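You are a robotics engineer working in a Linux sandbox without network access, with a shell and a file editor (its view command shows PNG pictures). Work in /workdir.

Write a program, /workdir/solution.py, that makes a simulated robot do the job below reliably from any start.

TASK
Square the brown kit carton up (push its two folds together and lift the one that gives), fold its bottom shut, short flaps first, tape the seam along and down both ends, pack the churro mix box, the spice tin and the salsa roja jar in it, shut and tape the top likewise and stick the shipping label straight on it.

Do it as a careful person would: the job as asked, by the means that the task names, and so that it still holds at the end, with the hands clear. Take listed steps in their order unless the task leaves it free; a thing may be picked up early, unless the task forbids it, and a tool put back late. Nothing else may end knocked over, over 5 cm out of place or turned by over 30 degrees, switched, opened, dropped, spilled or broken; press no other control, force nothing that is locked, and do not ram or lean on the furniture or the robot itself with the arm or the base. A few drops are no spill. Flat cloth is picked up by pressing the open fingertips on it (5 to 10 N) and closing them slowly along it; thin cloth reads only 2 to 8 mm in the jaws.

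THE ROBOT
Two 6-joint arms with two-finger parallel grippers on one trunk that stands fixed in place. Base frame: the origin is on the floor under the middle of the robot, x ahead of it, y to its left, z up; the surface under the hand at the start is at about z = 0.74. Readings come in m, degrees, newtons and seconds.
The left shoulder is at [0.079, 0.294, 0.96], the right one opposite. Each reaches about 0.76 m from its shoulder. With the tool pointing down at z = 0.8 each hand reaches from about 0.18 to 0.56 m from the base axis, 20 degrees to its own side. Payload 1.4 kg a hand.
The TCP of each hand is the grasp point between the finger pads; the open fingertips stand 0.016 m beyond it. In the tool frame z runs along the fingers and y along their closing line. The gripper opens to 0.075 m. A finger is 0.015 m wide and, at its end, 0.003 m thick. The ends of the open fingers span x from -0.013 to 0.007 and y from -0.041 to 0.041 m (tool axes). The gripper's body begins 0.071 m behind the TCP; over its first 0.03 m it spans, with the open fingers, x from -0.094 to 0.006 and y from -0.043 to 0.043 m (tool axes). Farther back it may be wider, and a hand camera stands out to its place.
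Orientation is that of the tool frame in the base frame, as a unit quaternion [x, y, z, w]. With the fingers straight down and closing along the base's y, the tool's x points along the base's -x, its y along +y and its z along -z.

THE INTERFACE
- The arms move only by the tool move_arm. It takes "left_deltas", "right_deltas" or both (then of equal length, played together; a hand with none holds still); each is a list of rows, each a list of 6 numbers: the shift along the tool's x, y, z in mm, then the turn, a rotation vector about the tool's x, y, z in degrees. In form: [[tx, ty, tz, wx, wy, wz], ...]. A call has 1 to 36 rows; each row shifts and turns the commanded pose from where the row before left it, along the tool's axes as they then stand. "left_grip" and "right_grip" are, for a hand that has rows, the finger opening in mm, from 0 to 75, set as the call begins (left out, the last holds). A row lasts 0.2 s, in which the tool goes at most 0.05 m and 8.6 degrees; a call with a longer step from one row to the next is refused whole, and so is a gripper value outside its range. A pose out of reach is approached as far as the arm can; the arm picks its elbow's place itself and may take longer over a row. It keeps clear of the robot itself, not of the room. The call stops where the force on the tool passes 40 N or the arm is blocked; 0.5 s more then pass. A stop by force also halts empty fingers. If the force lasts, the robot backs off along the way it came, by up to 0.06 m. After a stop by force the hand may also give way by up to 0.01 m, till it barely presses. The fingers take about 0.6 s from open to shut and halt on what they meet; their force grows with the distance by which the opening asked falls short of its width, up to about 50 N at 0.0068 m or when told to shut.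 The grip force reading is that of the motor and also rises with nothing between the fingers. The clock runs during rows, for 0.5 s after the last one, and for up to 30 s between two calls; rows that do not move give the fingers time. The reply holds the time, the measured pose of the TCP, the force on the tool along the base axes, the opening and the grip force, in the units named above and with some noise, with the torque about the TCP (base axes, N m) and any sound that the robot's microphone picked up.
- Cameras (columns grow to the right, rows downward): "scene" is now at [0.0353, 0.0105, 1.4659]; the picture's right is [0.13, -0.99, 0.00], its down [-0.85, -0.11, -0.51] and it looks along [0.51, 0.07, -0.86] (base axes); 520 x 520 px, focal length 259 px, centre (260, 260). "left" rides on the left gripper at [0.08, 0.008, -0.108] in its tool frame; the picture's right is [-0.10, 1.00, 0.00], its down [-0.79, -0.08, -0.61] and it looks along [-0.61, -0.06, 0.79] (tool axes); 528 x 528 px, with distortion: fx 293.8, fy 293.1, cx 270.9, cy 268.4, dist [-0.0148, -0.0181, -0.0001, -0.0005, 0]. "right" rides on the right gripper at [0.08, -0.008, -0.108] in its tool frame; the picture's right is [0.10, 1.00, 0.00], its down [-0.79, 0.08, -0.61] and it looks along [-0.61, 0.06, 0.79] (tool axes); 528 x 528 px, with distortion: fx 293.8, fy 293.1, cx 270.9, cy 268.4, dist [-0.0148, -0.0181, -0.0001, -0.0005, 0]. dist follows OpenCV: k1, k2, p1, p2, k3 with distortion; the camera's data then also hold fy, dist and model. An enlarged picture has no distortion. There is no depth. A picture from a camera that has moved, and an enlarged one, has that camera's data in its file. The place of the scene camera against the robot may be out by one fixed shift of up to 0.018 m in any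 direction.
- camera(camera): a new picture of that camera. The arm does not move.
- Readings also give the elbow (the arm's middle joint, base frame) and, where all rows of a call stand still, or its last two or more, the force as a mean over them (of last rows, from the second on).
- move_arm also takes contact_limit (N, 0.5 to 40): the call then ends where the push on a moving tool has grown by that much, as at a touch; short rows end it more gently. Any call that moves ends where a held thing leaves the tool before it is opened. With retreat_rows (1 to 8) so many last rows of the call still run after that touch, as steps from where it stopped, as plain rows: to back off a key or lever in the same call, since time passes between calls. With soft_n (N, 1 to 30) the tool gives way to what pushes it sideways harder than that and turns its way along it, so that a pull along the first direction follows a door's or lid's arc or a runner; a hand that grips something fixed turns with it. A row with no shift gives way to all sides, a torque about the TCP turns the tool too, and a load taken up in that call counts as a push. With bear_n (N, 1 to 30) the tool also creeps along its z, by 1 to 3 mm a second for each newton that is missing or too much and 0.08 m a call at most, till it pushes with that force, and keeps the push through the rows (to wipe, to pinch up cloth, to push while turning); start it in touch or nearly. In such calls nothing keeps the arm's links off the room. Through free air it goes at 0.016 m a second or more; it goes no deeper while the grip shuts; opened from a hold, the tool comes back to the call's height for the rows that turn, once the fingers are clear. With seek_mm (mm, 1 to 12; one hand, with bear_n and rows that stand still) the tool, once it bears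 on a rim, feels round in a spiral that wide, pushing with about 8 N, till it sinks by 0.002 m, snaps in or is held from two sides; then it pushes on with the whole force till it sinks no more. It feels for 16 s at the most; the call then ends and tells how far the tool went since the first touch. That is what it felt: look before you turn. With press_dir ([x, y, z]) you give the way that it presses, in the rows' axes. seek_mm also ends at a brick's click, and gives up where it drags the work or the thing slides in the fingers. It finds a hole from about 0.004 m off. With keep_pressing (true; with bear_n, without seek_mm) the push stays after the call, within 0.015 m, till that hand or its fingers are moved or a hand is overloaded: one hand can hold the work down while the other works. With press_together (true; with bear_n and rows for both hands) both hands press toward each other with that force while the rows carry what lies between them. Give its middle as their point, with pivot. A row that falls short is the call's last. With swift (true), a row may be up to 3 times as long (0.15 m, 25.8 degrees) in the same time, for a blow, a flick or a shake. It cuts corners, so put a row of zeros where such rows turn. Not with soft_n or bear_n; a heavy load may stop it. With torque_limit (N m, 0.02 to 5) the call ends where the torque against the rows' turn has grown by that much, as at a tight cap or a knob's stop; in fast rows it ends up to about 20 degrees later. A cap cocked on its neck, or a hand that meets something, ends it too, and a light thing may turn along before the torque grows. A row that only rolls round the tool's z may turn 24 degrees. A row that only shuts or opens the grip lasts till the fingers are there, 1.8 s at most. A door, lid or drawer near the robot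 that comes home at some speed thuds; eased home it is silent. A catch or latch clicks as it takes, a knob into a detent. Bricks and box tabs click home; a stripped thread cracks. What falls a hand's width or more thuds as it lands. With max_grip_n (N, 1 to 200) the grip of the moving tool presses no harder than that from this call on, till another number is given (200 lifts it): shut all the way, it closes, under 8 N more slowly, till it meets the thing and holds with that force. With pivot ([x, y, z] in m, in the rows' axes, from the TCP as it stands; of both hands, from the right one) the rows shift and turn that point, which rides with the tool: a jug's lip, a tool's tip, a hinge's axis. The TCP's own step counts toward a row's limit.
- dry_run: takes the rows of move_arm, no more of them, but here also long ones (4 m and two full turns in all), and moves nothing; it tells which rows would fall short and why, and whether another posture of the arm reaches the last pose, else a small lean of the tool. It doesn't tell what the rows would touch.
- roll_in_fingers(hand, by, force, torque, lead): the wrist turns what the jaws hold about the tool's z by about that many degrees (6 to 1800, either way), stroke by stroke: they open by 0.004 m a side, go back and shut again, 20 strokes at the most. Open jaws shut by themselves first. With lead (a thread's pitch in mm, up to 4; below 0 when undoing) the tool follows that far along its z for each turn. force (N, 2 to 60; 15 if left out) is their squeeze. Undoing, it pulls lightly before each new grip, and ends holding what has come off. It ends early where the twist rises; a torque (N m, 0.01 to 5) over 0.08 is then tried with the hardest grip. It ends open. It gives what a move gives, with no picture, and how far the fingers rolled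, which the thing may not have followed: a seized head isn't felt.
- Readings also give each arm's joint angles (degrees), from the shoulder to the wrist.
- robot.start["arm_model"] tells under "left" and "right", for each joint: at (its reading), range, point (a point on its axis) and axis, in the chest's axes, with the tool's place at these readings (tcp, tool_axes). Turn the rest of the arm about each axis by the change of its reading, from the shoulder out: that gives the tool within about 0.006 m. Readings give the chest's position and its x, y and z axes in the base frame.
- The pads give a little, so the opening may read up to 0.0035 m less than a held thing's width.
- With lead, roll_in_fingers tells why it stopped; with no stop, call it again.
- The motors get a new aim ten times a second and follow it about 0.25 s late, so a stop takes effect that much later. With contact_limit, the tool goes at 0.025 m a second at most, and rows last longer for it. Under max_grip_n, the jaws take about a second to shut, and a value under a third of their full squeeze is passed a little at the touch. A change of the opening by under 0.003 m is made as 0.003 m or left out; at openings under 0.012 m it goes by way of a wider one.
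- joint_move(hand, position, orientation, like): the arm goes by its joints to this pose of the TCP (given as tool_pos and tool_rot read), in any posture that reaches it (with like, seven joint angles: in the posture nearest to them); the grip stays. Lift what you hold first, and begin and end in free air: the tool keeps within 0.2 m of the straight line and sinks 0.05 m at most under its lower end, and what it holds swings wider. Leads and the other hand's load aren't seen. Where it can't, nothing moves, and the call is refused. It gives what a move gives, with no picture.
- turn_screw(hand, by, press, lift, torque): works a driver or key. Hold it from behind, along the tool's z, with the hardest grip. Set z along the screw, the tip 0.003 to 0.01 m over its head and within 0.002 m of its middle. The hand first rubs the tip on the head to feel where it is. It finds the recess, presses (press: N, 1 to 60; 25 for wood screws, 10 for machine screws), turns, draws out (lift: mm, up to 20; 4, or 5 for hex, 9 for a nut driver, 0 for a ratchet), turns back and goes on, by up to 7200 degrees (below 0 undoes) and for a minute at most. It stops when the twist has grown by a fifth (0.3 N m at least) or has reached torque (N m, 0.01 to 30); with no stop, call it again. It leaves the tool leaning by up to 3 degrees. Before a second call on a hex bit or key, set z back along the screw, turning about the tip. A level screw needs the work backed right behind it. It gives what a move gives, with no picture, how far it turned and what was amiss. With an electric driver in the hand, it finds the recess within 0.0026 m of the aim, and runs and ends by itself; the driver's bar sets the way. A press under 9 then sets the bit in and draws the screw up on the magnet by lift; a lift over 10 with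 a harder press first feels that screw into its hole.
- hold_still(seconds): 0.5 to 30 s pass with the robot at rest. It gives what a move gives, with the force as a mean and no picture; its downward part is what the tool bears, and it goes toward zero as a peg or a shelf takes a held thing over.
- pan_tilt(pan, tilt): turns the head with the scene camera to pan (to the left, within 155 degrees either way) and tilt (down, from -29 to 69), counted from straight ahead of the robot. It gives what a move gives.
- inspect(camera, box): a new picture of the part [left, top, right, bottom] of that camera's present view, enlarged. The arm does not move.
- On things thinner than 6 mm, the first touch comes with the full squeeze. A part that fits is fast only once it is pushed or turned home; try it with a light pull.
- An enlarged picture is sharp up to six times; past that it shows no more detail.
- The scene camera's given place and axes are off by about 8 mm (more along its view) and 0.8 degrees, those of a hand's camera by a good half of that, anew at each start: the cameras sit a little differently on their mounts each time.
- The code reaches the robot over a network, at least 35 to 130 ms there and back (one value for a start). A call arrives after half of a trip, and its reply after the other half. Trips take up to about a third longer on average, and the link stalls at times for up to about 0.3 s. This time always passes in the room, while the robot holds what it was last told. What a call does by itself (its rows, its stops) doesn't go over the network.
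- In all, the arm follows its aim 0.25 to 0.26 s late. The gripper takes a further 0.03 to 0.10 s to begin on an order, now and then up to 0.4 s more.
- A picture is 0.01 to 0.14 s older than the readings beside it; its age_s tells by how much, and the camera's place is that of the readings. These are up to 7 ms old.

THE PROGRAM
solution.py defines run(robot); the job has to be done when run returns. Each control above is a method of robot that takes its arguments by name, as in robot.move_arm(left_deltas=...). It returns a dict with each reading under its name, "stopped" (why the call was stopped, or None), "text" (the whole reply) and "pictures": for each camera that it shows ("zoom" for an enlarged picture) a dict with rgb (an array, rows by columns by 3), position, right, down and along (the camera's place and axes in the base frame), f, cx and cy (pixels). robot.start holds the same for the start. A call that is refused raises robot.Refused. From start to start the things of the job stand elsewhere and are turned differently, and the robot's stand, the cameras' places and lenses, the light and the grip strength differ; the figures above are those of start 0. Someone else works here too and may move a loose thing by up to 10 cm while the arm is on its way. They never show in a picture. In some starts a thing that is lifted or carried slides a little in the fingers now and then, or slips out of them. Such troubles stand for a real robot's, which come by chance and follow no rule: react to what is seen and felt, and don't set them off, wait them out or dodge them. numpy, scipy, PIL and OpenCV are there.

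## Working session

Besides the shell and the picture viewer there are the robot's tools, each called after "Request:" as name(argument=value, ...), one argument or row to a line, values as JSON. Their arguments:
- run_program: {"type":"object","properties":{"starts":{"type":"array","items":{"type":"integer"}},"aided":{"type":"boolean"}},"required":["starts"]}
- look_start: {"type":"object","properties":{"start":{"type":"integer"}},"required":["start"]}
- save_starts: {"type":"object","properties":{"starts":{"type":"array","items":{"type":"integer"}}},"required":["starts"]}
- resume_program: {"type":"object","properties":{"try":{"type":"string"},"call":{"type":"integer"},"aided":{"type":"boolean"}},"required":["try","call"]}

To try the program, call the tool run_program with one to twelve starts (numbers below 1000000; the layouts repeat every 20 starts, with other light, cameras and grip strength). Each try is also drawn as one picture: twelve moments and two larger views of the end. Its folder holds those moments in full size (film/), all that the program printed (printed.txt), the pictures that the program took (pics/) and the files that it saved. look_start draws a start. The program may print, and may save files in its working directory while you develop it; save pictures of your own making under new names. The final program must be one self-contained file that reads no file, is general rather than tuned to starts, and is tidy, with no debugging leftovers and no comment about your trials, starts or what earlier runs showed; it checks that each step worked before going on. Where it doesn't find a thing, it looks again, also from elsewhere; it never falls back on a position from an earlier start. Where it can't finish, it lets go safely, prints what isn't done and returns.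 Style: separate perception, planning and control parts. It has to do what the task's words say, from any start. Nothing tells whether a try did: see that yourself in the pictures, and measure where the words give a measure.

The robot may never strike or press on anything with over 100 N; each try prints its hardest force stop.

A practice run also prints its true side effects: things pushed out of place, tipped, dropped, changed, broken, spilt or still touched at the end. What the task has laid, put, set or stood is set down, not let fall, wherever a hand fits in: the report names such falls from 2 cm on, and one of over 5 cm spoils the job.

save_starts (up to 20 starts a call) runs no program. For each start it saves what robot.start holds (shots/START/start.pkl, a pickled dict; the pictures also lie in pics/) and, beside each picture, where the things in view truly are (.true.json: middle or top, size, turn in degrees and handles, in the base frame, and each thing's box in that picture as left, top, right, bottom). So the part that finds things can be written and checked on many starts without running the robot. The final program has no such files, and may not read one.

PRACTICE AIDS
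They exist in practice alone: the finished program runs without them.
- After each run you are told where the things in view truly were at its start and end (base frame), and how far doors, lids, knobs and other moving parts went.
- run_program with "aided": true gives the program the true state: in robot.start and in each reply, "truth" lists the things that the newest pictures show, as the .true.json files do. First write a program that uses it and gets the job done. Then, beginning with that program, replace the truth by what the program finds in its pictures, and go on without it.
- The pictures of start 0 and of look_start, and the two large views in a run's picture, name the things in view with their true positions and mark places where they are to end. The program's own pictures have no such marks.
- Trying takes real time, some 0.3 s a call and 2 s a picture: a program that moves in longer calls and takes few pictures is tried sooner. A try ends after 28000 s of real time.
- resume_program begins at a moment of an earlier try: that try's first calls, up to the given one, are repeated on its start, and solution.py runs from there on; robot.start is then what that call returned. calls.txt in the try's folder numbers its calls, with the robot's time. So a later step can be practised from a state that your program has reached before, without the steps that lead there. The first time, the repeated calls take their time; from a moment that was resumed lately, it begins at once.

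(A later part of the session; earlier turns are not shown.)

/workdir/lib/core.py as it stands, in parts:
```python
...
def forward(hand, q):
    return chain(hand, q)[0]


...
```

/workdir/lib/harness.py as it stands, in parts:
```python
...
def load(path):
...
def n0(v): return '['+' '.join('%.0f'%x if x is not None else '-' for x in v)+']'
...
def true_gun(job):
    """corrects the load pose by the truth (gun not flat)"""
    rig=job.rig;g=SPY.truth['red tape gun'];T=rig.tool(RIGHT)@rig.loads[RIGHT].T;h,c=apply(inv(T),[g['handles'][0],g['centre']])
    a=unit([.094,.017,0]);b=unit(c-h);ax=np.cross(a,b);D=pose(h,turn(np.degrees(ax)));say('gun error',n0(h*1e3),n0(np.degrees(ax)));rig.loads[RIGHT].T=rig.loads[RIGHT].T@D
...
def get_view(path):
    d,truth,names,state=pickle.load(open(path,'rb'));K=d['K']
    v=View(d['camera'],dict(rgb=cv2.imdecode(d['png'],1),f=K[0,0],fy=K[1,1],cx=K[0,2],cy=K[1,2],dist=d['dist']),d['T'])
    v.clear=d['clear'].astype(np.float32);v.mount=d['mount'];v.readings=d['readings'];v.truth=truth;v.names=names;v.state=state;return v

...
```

```bash
cd /workdir && cat > /tmp/b2.py <<'E'
import sys,pickle,re,glob; sys.path.insert(0,'lib')
from harness import *
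for f in sorted(glob.glob('runs/05[79]_start*/view_*')):
    d,truth,names,state=pickle.load(open(f,'rb'))
    if 'come' in names or 'sight' in names: print(f[5:],np.round(d['readings']['right']),forward(RIGHT,d['readings']['right'])[:3,3])
E
python /tmp/b2.py; ./tt 059 10 319 330 | cut -c1-150;  ./tt 059 10 577 586 | cut -c1-150
```

```text
057_start1/view_174.pkl [ -4. -30. 133. -19.  89.  11.] [ 0.445 -0.313  1.166]
057_start1/view_390.pkl [ -4. -19. 145. -40.  84.  11.] [ 0.469 -0.3    1.093]
057_start10/view_174.pkl [ -6. -32. 133. -18.  85.   9.] [ 0.436 -0.32   1.18 ]
057_start10/view_225.pkl [ -5. -37. 135. -14.  88.   9.] [ 0.416 -0.323  1.18 ]
057_start13/view_184.pkl [ -3. -31. 134. -17.  87.   9.] [ 0.438 -0.306  1.162]
057_start14/view_232.pkl [ -6. -24. 130. -20.  81.  10.] [ 0.466 -0.305  1.163]
057_start14/view_316.pkl [ -8. -20. 128. -22.  76.  11.] [ 0.48  -0.309  1.165]
057_start17/view_208.pkl [ -6. -26. 132. -19.  82.  11.] [ 0.457 -0.308  1.16 ]
057_start17/view_429.pkl [ -5. -21. 145. -38.  82.  11.] [ 0.464 -0.3    1.091]
057_start2/view_265.pkl [ -6. -25. 132. -19.  78.  10.] [ 0.458 -0.302  1.155]
057_start2/view_512.pkl [ -5. -27. 149. -35.  83.  10.] [ 0.442 -0.306  1.084]
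057_start4/view_144.pkl [ -4. -30. 133. -15.  87.  10.] [ 0.44  -0.313  1.156]
057_start4/view_391.pkl [  0. -28. 149. -33.  93.   9.] [ 0.438 -0.301  1.089]
057_start6/view_222.pkl [ -3. -21. 128. -19.  87.   9.] [ 0.478 -0.303  1.154]
057_start9/view_278.pkl [ -5. -31. 134. -17.  86.   9.] [ 0.44  -0.312  1.162]
057_start9/view_495.pkl [ -2. -24. 147. -36.  87.   9.] [ 0.452 -0.299  1.09 ]
059_start10/view_213.pkl [ -6. -28. 132. -15.  84.  10.] [ 0.447 -0.313  1.153]
059_start10/view_214.pkl [ -6. -28. 132. -15.  84.  10.] [ 0.447 -0.313  1.153]
059_start10/view_268.pkl [ -5. -31. 134. -14.  87.   9.] [ 0.436 -0.317  1.15 ]
059_start10/view_269.pkl [ -5. -31. 134. -14.  87.   9.] [ 0.436 -0.317  1.15 ]
059_start10/view_322.pkl [ -6. -34. 134. -17.  89.   9.] [ 0.426 -0.327  1.179]
059_start10/view_580.pkl [  4. -28. 149. -36. 101.   8.] [ 0.439 -0.302  1.102]
059_start13/view_200.pkl [  1. -24. 130. -20.  93.   9.] [ 0.469 -0.296  1.162]
059_start13/view_416.pkl [ -2. -28. 149. -35.  89.   9.] [ 0.441 -0.306  1.092]
059_start14/view_180.pkl [ -5. -31. 134. -17.  84.  11.] [ 0.438 -0.307  1.162]
059_start14/view_407.pkl [ -6. -24. 147. -38.  82.  10.] [ 0.453 -0.306  1.091]
059_start16/view_172.pkl [ -5. -25. 132. -17.  87.  13.] [ 0.46  -0.314  1.147]
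059_start16/view_365.pkl [ -5. -19. 144. -37.  85.  13.] [ 0.469 -0.312  1.078]
059_start20/view_172.pkl [ -4. -32. 135. -14.  85.  10.] [ 0.433 -0.305  1.148]
059_start27/view_162.pkl [ -7. -30. 134. -17.  82.   9.] [ 0.439 -0.317  1.157]
059_start27/view_363.pkl [ -6. -22. 147. -38.  81.   9.] [ 0.456 -0.307  1.085]
059_start31/view_262.pkl [ -4. -37. 136. -12.  89.   9.] [ 0.415 -0.312  1.159]
059_start31/view_263.pkl [ -4. -37. 136. -12.  89.   9.] [ 0.415 -0.312  1.159]
059_start5/view_216.pkl [ -5. -18. 127. -21.  76.   8.] [ 0.485 -0.292  1.152]
059_start5/view_499.pkl [ -4. -18. 144. -38.  85.   8.] [ 0.474 -0.306  1.085]
059_start8/view_194.pkl [ -4. -30. 134. -17.  88.  12.] [ 0.443 -0.308  1.156]
059_start8/view_400.pkl [ -3. -24. 147. -36.  86.  12.] [ 0.453 -0.3    1.089]
059_start9/view_168.pkl [ -3. -32. 134. -16.  92.   9.] [ 0.435 -0.315  1.164]
059_start9/view_365.pkl [ -5. -23. 146. -37.  83.   9.] [ 0.456 -0.308  1.09 ]
319 take_gun/take/grip L lag[3 -2 -4] F[1 -0 18] w48 R lag[-0 -1 0] F[-1 0 -1] w22 | [371 -149 866] -92 90 c87 [90 93 90 90]  
320 take_gun/take L lag[3 -2 -4] F[1 -1 16] w48 R lag[-1 1 -1] F[7 10 -4] w22 | [371 -149 866] -92 90 c87 [90 93 90 90]  
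321 tape/come/travel L lag[3 -2 -4] F[0 -1 17] w48 R lag[1 0 2] F[1 5 -2] w22 | [371 -149 866] -92 90 c87 [90 93 90 90]  
324 come/glide L lag[1 -4 -6] F[3 3 19] w48 R lag[-0 6 7] F[1 -2 -6] w22 | [371 -151 866] -92 90 c87 [90 93 90 90]  
324 come/glide L lag[1 -4 -6] F[3 3 19] w48 R lag[-0 6 7] F[1 -2 -6] w22 | [371 -151 866] -92 90 c87 [90 93 90 90]  
325 wrapd/bear L lag[1 -4 -7] F[3 1 19] w48 R lag[3 2 4] F[1 2 -1] w22 | [371 -151 866] -92 90 c87 [90 93 90 90]  
326 feel/glide L lag[1 -4 -7] F[4 2 19] w48 R lag[2 6 6] F[-1 0 -4] w22 | [371 -151 866] -92 90 c87 [90 93 90 90]  
327 tape/glide L lag[1 -4 -7] F[4 2 19] w48 R lag[4 8 11] F[2 3 -5] w22 | [371 -151 866] -92 90 c87 [90 93 90 90] heard: snap 
328 wrapd/bear L lag[1 -4 -7] F[4 2 19] w48 R lag[-5 5 10] F[4 1 -3] w22 | [371 -151 866] -92 90 c87 [90 93 90 90]  
329 feel/glide L lag[2 -4 -6] F[0 -2 17] w48 R lag[3 9 10] F[-0 -3 -7] w22 | [371 -151 866] -92 90 c87 [90 93 90 90]  
330 wrapd/bear L lag[1 -4 -7] F[3 1 19] w48 R lag[-4 5 11] F[6 4 -3] w22 | [371 -151 866] -92 90 c87 [90 93 90 90] heard: rip 
577 take_gun/take/grip L lag[0 -3 -6] F[1 -0 18] w51 R lag[-4 1 -1] F[-2 -3 0] w22 | [539 -141 792] -95 90 c87 [90 90 90 93]  
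578 take_gun/take L lag[0 -3 -6] F[2 -0 18] w51 R lag[-3 2 -0] F[-2 -4 -5] w22 | [539 -141 792] -95 90 c87 [90 90 90 93]  
579 tape/come/travel L lag[0 -3 -6] F[0 0 19] w51 R lag[-1 1 1] F[1 5 -3] w22 | [539 -141 792] -95 90 c88 [90 90 90 93]  
582 come/glide L lag[-2 -3 -6] F[1 1 20] w51 R lag[2 6 7] F[-1 4 -5] w22 | [539 -142 792] -95 90 c88 [90 90 90 93]  
582 come/glide L lag[-2 -3 -6] F[1 1 20] w51 R lag[2 6 7] F[-1 4 -5] w22 | [539 -142 792] -95 90 c88 [90 90 90 93]  
583 wrapd/bear L lag[-2 -3 -6] F[3 1 19] w51 R lag[7 3 3] F[-1 0 -6] w22 | [539 -142 792] -95 90 c88 [90 90 90 93]  
584 feel/glide L lag[-2 -3 -6] F[3 1 19] w51 R lag[2 8 10] F[-1 0 -7] w22 | [539 -142 792] -95 90 c88 [90 90 90 93]  
585 tape/glide L lag[-2 -3 -6] F[3 1 20] w51 R lag[3 11 10] F[1 2 -4] w22 | [539 -142 792] -95 90 c88 [90 90 90 93] heard: snap 
586 wrapd/bear L lag[-2 -3 -6] F[2 1 19] w51 R lag[-4 9 12] F[2 -0 -8] w22 | [539 -142 792] -95 90 c88 [90 90 90 93]  
```

```bash
cd /workdir && cat src/52_handling.py; grep -n "TAPE_WAY\|def on_seam" -A14 src/54_carton.py | sed -n 1,70p
```

```text
# ======================================================================================
# Planning: looking, picking and placing
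# ======================================================================================

EYE, SIGHT = np.array([.08, 0, -.108]), unit([-.27, 0, 1])  # the hand camera and its freest line of sight
APPROACH = .07
FROM_HANDLE = np.array([-.02, 0, 0])  # a fallen gun is taken this much farther from its side plate
WEIGHTS = {BOX: 1.4, TIN: .7, JAR: 1.4, GUN: 4.5, LABEL: 0}
SQUEEZES = {BOX: 12, TIN: 12, JAR: 15, GUN: 200}


def look_poses(hand, target, solids, count, other=None):
    """Poses on the hand's own side, clear of the other arm, from which it sees the target, with the wrist set most differently."""
    random = np.random.default_rng(0)
    sights = unit(random.normal(0, .5, (1200, 3)) * [1, 1, 0] - Z)
    poses = np.array([placed(frame(sight, heading(random.uniform(0, 360))) @ frame(SIGHT, X).T, EYE,
                             target - random.uniform(.32, .45) * sight) for sight in sights])
    poses = poses[SIDE[hand] * (poses[:, 1, 3] - target[1]) > 0]
    poses = poses[merit(hand, poses[:, None], hand_balls(OPEN), solids, .04) > .9]
    if other and len(poses):
        poses = poses[apart(arm_balls(hand, inverse(hand, poses)[0], hand_balls(OPEN)), other) > .05]
    if len(poses) < count:
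        raise Failure(f"the {hand} hand finds no place to look from")
    wrists = inverse(hand, poses)[0][:, 3:] * [1, 1, .6]
    chosen = [np.linalg.norm(wrists - wrists.mean(0), axis=1).argmin()]
    while len(chosen) < count:
        chosen.append(np.linalg.norm(wrists[:, None] - wrists[chosen], axis=-1).min(1).argmax())
    return poses[sorted(chosen, key=lambda k: wrists[k, 2])]


def gun_grasp(side, lean, roll=0):
    """A grasp on the gun's handle; side 1 has the hand's camera toward the roller."""
    return pose([.04, 0, -.004], rot(X, roll) @ rot(Y, -lean) @ frame(-Z, side * X))


def grasps(name):
    """Tool poses on a thing, in its frame, and how much each is disliked."""
    if name == GUN:
        choices = [(gun_grasp(side, lean, roll), abs(lean) / 150 + abs(roll) / 25)
                   for side in (-1, 1) for lean in range(-20, 61, 10) for roll in (0, -8, 8, -16, 16)]
    else:
        height = .023 - GOODS[name][2] / 2
        choices = [(pose(height * Z, frame(-Z, heading(yaw)) @ rot(X, roll) @ rot(Y, lean)), abs(lean) / 150 + abs(roll) / 25)
                   for yaw in range(0, 360, 20 if name == JAR else 180) for roll in ((0,) if name == JAR else (-10, 0, 10))
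                   for lean in (-45, -30, -15, 0, 12, 24)]
    return np.array([grasp for grasp, _ in choices]), np.array([dislike for _, dislike in choices])


def handling(hand, poses, grips, solids):
    """The merit (poses, grips) of taking or leaving a thing at each pose with each grasp."""
    at = (poses[:, None] @ grips).reshape(-1, 4, 4)
    strokes = np.stack([at, at @ pose(-APPROACH * Z), pose(.04 * Z) @ at], 1)
    return merit(hand, strokes, hand_balls(OPEN), solids, .012).reshape(len(poses), len(grips))


def effort(goals, start, turning=1 / 300):
    """A cost for carrying a thing from its start to each goal."""
    turns = wrap(np.degrees(np.arctan2(goals[:, 1, 0], goals[:, 0, 0])) - azimuth(start[:3, 0]))
    return 2 * np.linalg.norm(goals[:, :3, 3] - start[:3, 3], axis=1) + turning * np.abs(turns)


def plan_transfer(name, start, goals, costs, solids, hands=HANDS):
    """The best hand, grasp and goal for carrying a thing from start to one of the goals."""
    grips, dislikes = grasps(name)
    quarters = quarters_rolled(start)
    grips = pose(FROM_HANDLE * (name == GUN and quarters != 0), rot(X, -90 * quarters)) @ grips
    picks = {hand: handling(hand, start[None], grips, solids)[0] for hand in hands}
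    order, best, plan = np.argsort(costs)[:500], -np.inf, None
    for first, hand in itertools.product(range(0, len(order), 25), hands):
        some = order[first:first + 25]
        usable = np.flatnonzero((picks[hand] > 0) & (picks[hand] - dislikes - costs[some[0]] > best))
        if len(usable):
            merits = np.minimum(handling(hand, goals[some], grips[usable], solids), picks[hand][usable])
            scores = np.where(merits > 0, merits - dislikes[usable] - costs[some, None], -np.inf)
            goal, grip = np.unravel_index(scores.argmax(), scores.shape)
            if scores.max() > best:
                best, plan = scores.max(), (hand, grips[usable[grip]], goals[some[goal]])
    if plan is None:
        raise Failure(f"no way to carry the {name}")
    return plan


def balls_at(name, poses):
    balls = thing_balls(name, np.eye(4))
    return balls[:, :3] @ np.swapaxes(poses[..., :3, :3], -1, -2) + poses[..., None, :3, 3], balls[:, 3]


def free_places(name, near, table, solids, swept, reach=.4):
    """Poses on the table at which a thing is clear of the obstacles and of all that will pass."""
    front, left, right = table
    step, yaws = {GUN: (.04, range(0, 360, 15)), JAR: (.015, [0])}.get(name, (.02, range(0, 360, 30)))
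    poses = np.array([resting(name, x, y, yaw) for x in np.arange(front + .04, .68, step) for y in np.arange(left - .04, right, -step)
                      if np.hypot(x - near[0], y - near[1]) < reach for yaw in yaws])
    middles, radii = balls_at(name, poses)
    keep = ((middles[..., :2] - radii[:, None] > [front + .01, right + .01]) & (middles[..., 1:2] + radii[:, None] < left - .01)).all((1, 2))
    keep[keep] = swept.distance(middles[keep], radii) > .012
    keep[keep] = clearance(middles[keep], radii, solids) > .015
    return poses[keep]


class Swept:
    """What will pass over the table: the arms on their strokes (hand, poses, opening), and the carton."""

    def __init__(self, strokes=(), cartons=()):
        self.strokes, self.cartons = list(strokes), list(cartons)

    def __add__(self, other):
        return Swept(self.strokes + other.strokes, self.cartons + other.cartons)

    @staticmethod
    def cells(points):
        return np.round((points[..., :2] - GRID[0, 0, :2]) / GRID_STEP).astype(int)

    def arms(self, wider=0.):
        return [arm_balls(hand, inverse(hand, np.array(poses))[0], hand_balls(width + wider)) for hand, poses, width in self.strokes]

    def distance(self, middles, radii):
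        """How far a thing of these balls (..., n, 3) lies from all that passes lower than its top."""
        top, free = (middles[..., 2] + radii).max(initial=TABLE) + .01, np.ones(GRID.shape[:2], np.uint8)
        for passing, sizes in self.arms(.03):
            sections = sizes ** 2 - np.maximum(passing[..., 2] - top, 0) ** 2
            for (i, j), section in zip(self.cells(passing[sections > 0]), sections[sections > 0]):
                cv2.circle(free, (int(j), int(i)), int(np.sqrt(section) / GRID_STEP + .5), 0, -1)
        for carton in self.cartons:
            cv2.fillConvexPoly(free, cv2.convexHull(self.cells(carton.faces().reshape(-1, 3))[:, ::-1].astype(np.int32)), 0)
        cells = np.clip(self.cells(middles), 0, np.array(free.shape) - 1)
        return (cv2.distanceTransform(free, cv2.DIST_L2, 5)[cells[..., 0], cells[..., 1]] * GRID_STEP - radii).min(-1)

    def room(self, name, poses):
        """The distance of a thing at each of these poses (..., 4, 4)."""
        return self.distance(*balls_at(name, poses))

    def hits(self, name, T):
        return (Swept(cartons=self.cartons).room(name, T) < .004
                or any(clearance(*balls, thing_solids(name, T)).min() < .003 for balls in self.arms()))
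407:TAPE_WAY = [[(-TAIL, FIRST_WALL), (-BRINK, FIRST_WALL)], [(-END + .016, 100), (-.06, 95), (-.02, 92)],
408-            [(-.02, 92), (.018, 68), (.055, 40), (END - .022, 6)]]  # places and elevations up to the left wall
409-CUTTING = [(TAIL + .015, 40, .008), (TAIL + .015, 65, .02), (TAIL + .015, 65, .05)]
410-TAPING_GRASP = gun_grasp(1, -2)
411-LAYING, HOLDING = 6.5, np.array([-2.5, 0, -17])  # the forces with which tape is rolled on, and the carton held against that
412-
413-
414:def on_seam(carton, along, elevation, off=0.):
415-    """The gun with its roller on the tape's way, counted from the middle toward the left end, and the way to press."""
416-    past = abs(along) - END
417-    angle = 90 * np.clip(past / BEND, 0, 1)
418-    normal = -np.sign(along) * sin(angle) * X + cos(angle) * Z
419-    touch = np.array([-np.clip(along, -END, END), 0, BOARD - max(past - BEND, 0)])
420-    roller = apply(carton.lid, touch + (ROLLER_RADIUS + off) * normal)
421-    return gun_pose(roller, -carton.lid[:3, 0], elevation), -carton.lid[:3, :3] @ normal
422-
423-
424-def plan_taping(carton, solids):
425-    """The gun's elevation on the left wall, and the left hand's hold on the top meanwhile."""
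426-    axes = attitudes(cone(-Z, (0, 15, 28, 40, 50)))
427-    spots = np.array(list(itertools.product((-.08, -.045, 0), (-.05, 0, .04), [BOARD])))
428-    holds = np.concatenate([at_tips(axes[:, None], apply(carton.lid, [spot])) for spot in spots])
--
452:    guns = [on_seam(turned, *step)[0] for turned in cartons for step in (*sum(TAPE_WAY, []), *CUTTING)]
453-    return min((inverse(RIGHT, guns @ TAPING_GRASP)[1].min() - 4) / 10, plan_taping(cartons[1], solids)[1] + .2,
454-               plan_long_flaps(carton, solids)[1])
```

```bash
cd /workdir && cat > /tmp/b2.py <<'E'
import sys,pickle,re,glob; sys.path.insert(0,'lib')
from harness import *
for f in sorted(glob.glob('runs/05[79]_start*/view_*')):
    d,truth,names,state=pickle.load(open(f,'rb'))
    if 'come' in names or 'sight' in names:
        g=truth['red tape gun'];T=forward(RIGHT,d['readings']['right'])
        job=pickle.load(open(f[:f.rindex('/')]+'/ck_0.pkl','rb'))[0]
        print(f[5:].replace('view_','').replace('.pkl',''),n0((np.array(g['handles'][0])-T[:3,3])*1e3),np.round(job.rig.calibration.offsets[RIGHT],1))
E
python /tmp/b2.py | awk '{k=$1; sub(/\/.*/,"",k); if(n[k]++<2) print}'
```

```text
057_start1/174 [2 -6 21] [-0.2  0.4  0.3  2.2 -1.3 -0.7]
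057_start1/390 [3 -7 20] [-0.2  0.4  0.3  2.2 -1.3 -0.7]
057_start10/174 [15 -5 6] [-0.2  0.7  1.1  2.3 -0.3  1.1]
057_start10/225 [14 -3 9] [-0.2  0.7  1.1  2.3 -0.3  1.1]
057_start13/184 [8 -5 16] [-1.   0.3  0.2  1.6 -1.9  0.7]
057_start14/232 [-2 -8 36] [ 0.3  0.3  0.4  1.2  0.2 -0.3]
057_start14/316 [-7 -8 34] [ 0.3  0.3  0.4  1.2  0.2 -0.3]
057_start17/208 [-5 -8 26] [ 0.2  0.   0.1  1.1  0.2 -1.3]
057_start17/429 [-5 -7 27] [ 0.2  0.   0.1  1.1  0.2 -1.3]
057_start2/265 [-13 -10 42] [ 0.4  0.3  0.2 -0.3  1.8  0.4]
057_start2/512 [-16 -8 42] [ 0.4  0.3  0.2 -0.3  1.8  0.4]
057_start4/144 [-6 -8 34] [-0.3 -0.   0.2 -0.2 -1.9  0.6]
057_start4/391 [-3 -7 37] [-0.3 -0.   0.2 -0.2 -1.9  0.6]
057_start6/222 [-7 -6 36] [-1.   0.2 -0.2 -0.3 -3.5  1. ]
057_start9/278 [-3 -7 30] [0.3 0.2 0.4 0.8 0.8 0.9]
057_start9/495 [-3 -7 28] [0.3 0.2 0.4 0.8 0.8 0.9]
059_start10/213 [18 -6 7] [-0.3  0.8  1.2  2.2 -0.3  1. ]
059_start10/214 [18 -6 7] [-0.3  0.8  1.2  2.2 -0.3  1. ]
059_start13/200 [3 -7 22] [-1.   0.3  0.2  1.6 -1.8  0.7]
059_start13/416 [6 -6 22] [-1.   0.3  0.2  1.6 -1.8  0.7]
059_start14/180 [-5 -8 35] [ 0.4  0.3  0.3  1.   0.3 -0.3]
059_start14/407 [-3 -8 36] [ 0.4  0.3  0.3  1.   0.3 -0.3]
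059_start16/172 [-17 -7 43] [ 0.7 -0.2 -0.1 -1.3 -1.1 -2.8]
059_start16/365 [-15 -6 46] [ 0.7 -0.2 -0.1 -1.3 -1.1 -2.8]
059_start20/172 [-18 -7 40] [ 0.1 -0.2  0.1 -1.5  0.1  0.3]
059_start27/162 [-10 -8 29] [0.8 0.  0.1 0.2 0.5 0.9]
059_start27/363 [-11 -6 30] [0.8 0.  0.1 0.2 0.5 0.9]
059_start31/262 [27 -11 1] [ 0.3  1.1  1.   4.1 -1.1  1.1]
059_start31/263 [27 -10 1] [ 0.3  1.1  1.   4.1 -1.1  1.1]
059_start5/216 [-15 -9 37] [-0.3 -0.3  0.2  0.   0.8  2.4]
059_start5/499 [-12 -6 37] [-0.3 -0.3  0.2  0.   0.8  2.4]
059_start8/194 [-7 -6 36] [-0.1  0.2  0.2  0.1 -1.5 -1.7]
059_start8/400 [-5 -7 31] [-0.1  0.2  0.2  0.1 -1.5 -1.7]
059_start9/168 [-6 -7 29] [0.4 0.1 0.4 0.8 0.8 0.9]
059_start9/365 [-4 -8 33] [0.4 0.1 0.4 0.8 0.8 0.9]
```

```bash
cd /workdir && grep -nE "confirm|FAIL|DONE|heard" runs/059_start5/log.txt | grep -v rip | cut -c1-130 | sed -n 6,80p | awk 'NR<48'
```

```text
6:[19 18s] DONE 0 finding the things
7:[22 52s]  confirm salsa False [494 110 -92] [-1 -2 -0]
8:[28 59s]  confirm salsa found [489 116 -96] [-6 4 -0]
9:[38 75s]  confirm salsa True [495 266 4] [-9 4 -0]
10:[40 80s]  confirm spice True [461 20 -85] [-3 2 -1]
11:[49 92s]  confirm spice True [409 247 -90] [-4 4 -1]
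12:[51 94s]  confirm churr True [544 18 -89] [-4 6 -2]
14:[55 103s] FAIL clear/carry/put/travel stopped in row 6 (left hand): the held thing left the tool; the commanded pose is now the
16:[62 107s]  confirm churr found [547 29 -77] [-1 -2 -0]
17:[65 113s]  confirm churr True [545 35 -78] [-3 4 -1]
18:[74 125s]  confirm churr True [566 182 1] [-8 2 1]
23:[91 162s] DONE 1 squaring the carton
26:[101 182s] DONE 2 standing it bottom up
27:[105 190s]  confirm tape  False [546 -680 0] [-9 2 0]
28:[109 192s]  confirm tape  found [546 -680 -0] [-9 2 -0]
30:[114 199s] FAIL move_gun/carry/put/travel stopped in row 1 (right hand): the held thing left the tool; the commanded pose is no
32:[120 202s]  confirm tape  found [538 -684 -1] [-9 2 -0]
33:[123 208s]  confirm tape  False [538 -684 -1] [-9 2 -0]
34:[127 210s]  confirm tape  found [538 -684 -1] [-9 2 -0]
35:[137 226s]  confirm tape  False [485 -574 45] [-5 -9 1]
36:[141 229s]  confirm tape  found [483 -564 45] [-7 1 1]
48:[211 340s]  confirm tape  True [481 -573 44] [-9 -8 0]
51:[220]  text: heard: snap
65:[249]  text: heard: snap
66:[255 419s]  confirm tape  True [480 -572 45] [-8 -7 -0]
68:[256 419s] DONE 3 shutting and taping its bottom
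73:[274 454s] DONE 4 turning it over
74:[277 460s]  confirm churr True [569 182 -0] [-5 2 -0]
77:[289 479s] DONE 5 packing the churro mix box
78:[292 483s]  confirm spice True [409 250 -90] [-4 7 -1]
81:[304 502s] DONE 6 packing the spice tin
82:[307 507s]  confirm salsa True [500 263 6] [-4 1 -0]
87:[316 519s] FAIL _run_code/whole/pack/travel stopped in row 4 (left hand): the held thing left the tool; the commanded pose is n
89:[326 529s]  confirm salsa found [509 259 -97] [-6 3 0]
90:[328 533s]  confirm salsa True [508 259 -94] [-7 3 0]
93:[340 553s] DONE 7 packing the salsa roja jar
108:[426 679s]  confirm tape  True [480 -571 45] [-8 -6 -0]
110:[430 686s] FAIL seal/tape/come/travel stopped in row 6 (right hand): the held thing left the tool; the commanded pose is now t
112:[441 695s]  confirm tape  found [584 -582 72] [-7 -0 0]
113:[444 702s]  confirm tape  True [590 -586 72] [-1 -4 0]
114:[451 709s]  confirm tape  found [594 -581 74] [-7 -0 1]
115:[453 714s]  confirm tape  True [594 -593 73] [-7 -12 -0]
116:[462 724s]  confirm tape  True [537 -498 62] [-8 -9 0]
121:[494 768s]  confirm tape  True [538 -499 62] [-7 -10 0]
138:[534]  text: heard: snap
139:[540 850s]  confirm tape  True [540 -494 62] [-6 -8 0]
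141:[541 850s] DONE 8 shutting and taping its top
```

```bash
cd /workdir && grep -nE "confirm|FAIL|DONE|heard" runs/059_start6/log.txt | grep -v rip | cut -c1-130 | tail -22; cat dev/vw.py
```

```text
17:[67 132s] DONE 1 squaring the carton
21:[79 156s] DONE 2 standing it bottom up
22:[82 160s]  confirm tape  True [520 -691 35] [4 6 1]
23:[91 171s]  confirm tape  True [530 -530 64] [1 4 1]
24:[93 173s]  confirm tape  True [530 -531 63] [1 3 0]
25:[102 183s]  confirm tape  True [526 -524 60] [2 5 0]
41:[195 316s]  confirm tape  True [524 -528 60] [-0 1 0]
43:[198 321s] FAIL move_gun/carry/take/stroke stopped in row 3 (right hand): the held thing left the tool; the commanded pose is n
45:[213 336s]  confirm tape  found [668 -320 -152] [134 214 -35]
46:[215 340s]  confirm tape  False [668 -320 -152] [134 214 -35]
47:[221 346s]  confirm tape  found [653 -305 -143] [119 229 -26]
48:[223 350s]  confirm tape  False [653 -305 -143] [119 229 -26]
49:[229 356s]  confirm tape  found [667 -319 -151] [133 215 -34]
50:[231 360s]  confirm tape  False [667 -319 -151] [133 215 -34]
51:[237 366s]  confirm tape  found [665 -317 -150] [131 217 -33]
52:[248 381s]  confirm tape  found [638 -556 92] [-6 1 1]
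53:[248 381s] FAIL seal/stage_gun/move_gun/carry the tape gun could not be picked up
55:[253 389s]  confirm tape  True [646 -551 92] [2 6 1]
56:[260 395s]  confirm tape  found [670 -532 98] [-6 30 0]
57:[260 395s] FAIL stage_gun/move_gun/carry/plan_transfer no way to carry the tape gun
59:[262 398s] FAIL stage_gun/move_gun/carry/plan_transfer no way to carry the tape gun
70:[263 399s] FAIL whole/return_gun/carry/plan_transfer no way to carry the tape gun
"""python dev/vw.py RUN START n n n ... -> m.png"""
import sys;sys.path.insert(0,'/workdir/lib')
from harness import *
ims=[]
for a in sys.argv[1:]:
    r,s,n=a.split(':');v=get_view(f'/workdir/runs/{int(r):03d}_start{s}/view_{int(n):03d}.pkl');im=cv2.resize(v.rgb[...,::-1],(440,440));cv2.putText(im,a,(4,16),0,.5,(0,255,255),1);ims.append(im)
c=min(len(ims),3 if len(ims)!=4 else 2)
while len(ims)%c: ims.append(ims[0]*0)
cv2.imwrite('/workdir/m.png',np.vstack([np.hstack(ims[i:i+c]) for i in range(0,len(ims),c)]))
```

```bash
cd /workdir && grep -nE "confirm|FAIL" runs/059_start5/log.txt | tail -14 | head -5| cut -c1-130; ls runs/059_start5/view_6[0-2]*; ls runs/059_start6/view_19* runs/059_start6/view_2[0-2]*; python - <<'E'
import sys;sys.path.insert(0,'lib')
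from harness import *
for f in ('059_start5/view_604','059_start5/view_607','059_start6/view_195','059_start6/view_206'):
    try: print(f,get_view('runs/'+f+'.pkl').truth['red tape gun'])
    except Exception as e: print(f,e)
E
```

```text
121:[494 768s]  confirm tape  True [538 -499 62] [-7 -10 0]
139:[540 850s]  confirm tape  True [540 -494 62] [-6 -8 0]
144:[551 867s]  confirm label True [704 2 -63] [-3 -3 -0]
145:[577 883s]  confirm label False [704 2 -63] [257 219 -82]
150:[605 923s]  confirm tape  False [540 -494 62] [-6 -8 0]
runs/059_start5/view_600.pkl
runs/059_start5/view_601.pkl
runs/059_start5/view_602.pkl
runs/059_start5/view_605.pkl
runs/059_start5/view_607.pkl
runs/059_start5/view_608.pkl
runs/059_start5/view_609.pkl
runs/059_start5/view_611.pkl
runs/059_start5/view_613.pkl
runs/059_start5/view_615.pkl
runs/059_start5/view_617.pkl
runs/059_start5/view_621.pkl
runs/059_start5/view_623.pkl
runs/059_start5/view_625.pkl
runs/059_start5/view_628.pkl
runs/059_start6/view_191.pkl
runs/059_start6/view_193.pkl
runs/059_start6/view_195.pkl
runs/059_start6/view_207.pkl
runs/059_start6/view_208.pkl
runs/059_start6/view_209.pkl
runs/059_start6/view_210.pkl
runs/059_start6/view_213.pkl
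runs/059_start6/view_215.pkl
runs/059_start6/view_217.pkl
runs/059_start6/view_218.pkl
runs/059_start6/view_219.pkl
runs/059_start6/view_221.pkl
runs/059_start6/view_223.pkl
runs/059_start6/view_225.pkl
runs/059_start6/view_226.pkl
runs/059_start6/view_227.pkl
runs/059_start6/view_229.pkl
059_start5/view_604 [Errno 2] No such file or directory: 'runs/059_start5/view_604.pkl'
059_start5/view_607 {'name': 'red tape gun', 'centre': [0.575, -0.395, 0.769], 'size': [0.307, 0.125, 0.058], 'yaw': 62.0, 'tilt': 0, 'foot_top_z': [0.74, 0.798], 'handles': [[0.546, -0.486, 0.769]]}
059_start6/view_195 {'name': 'red tape gun', 'centre': [0.556, -0.44, 0.769], 'size': [0.307, 0.125, 0.058], 'yaw': 60.0, 'tilt': 0, 'foot_top_z': [0.74, 0.798], 'handles': [[0.524, -0.529, 0.769]]}
059_start6/view_206 [Errno 2] No such file or directory: 'runs/059_start6/view_206.pkl'
```

```bash
cd /workdir && python dev/vw.py 59:5:605 59:5:608 59:5:611 59:6:209 59:6:213 59:6:215
```

```text
(no output)
```

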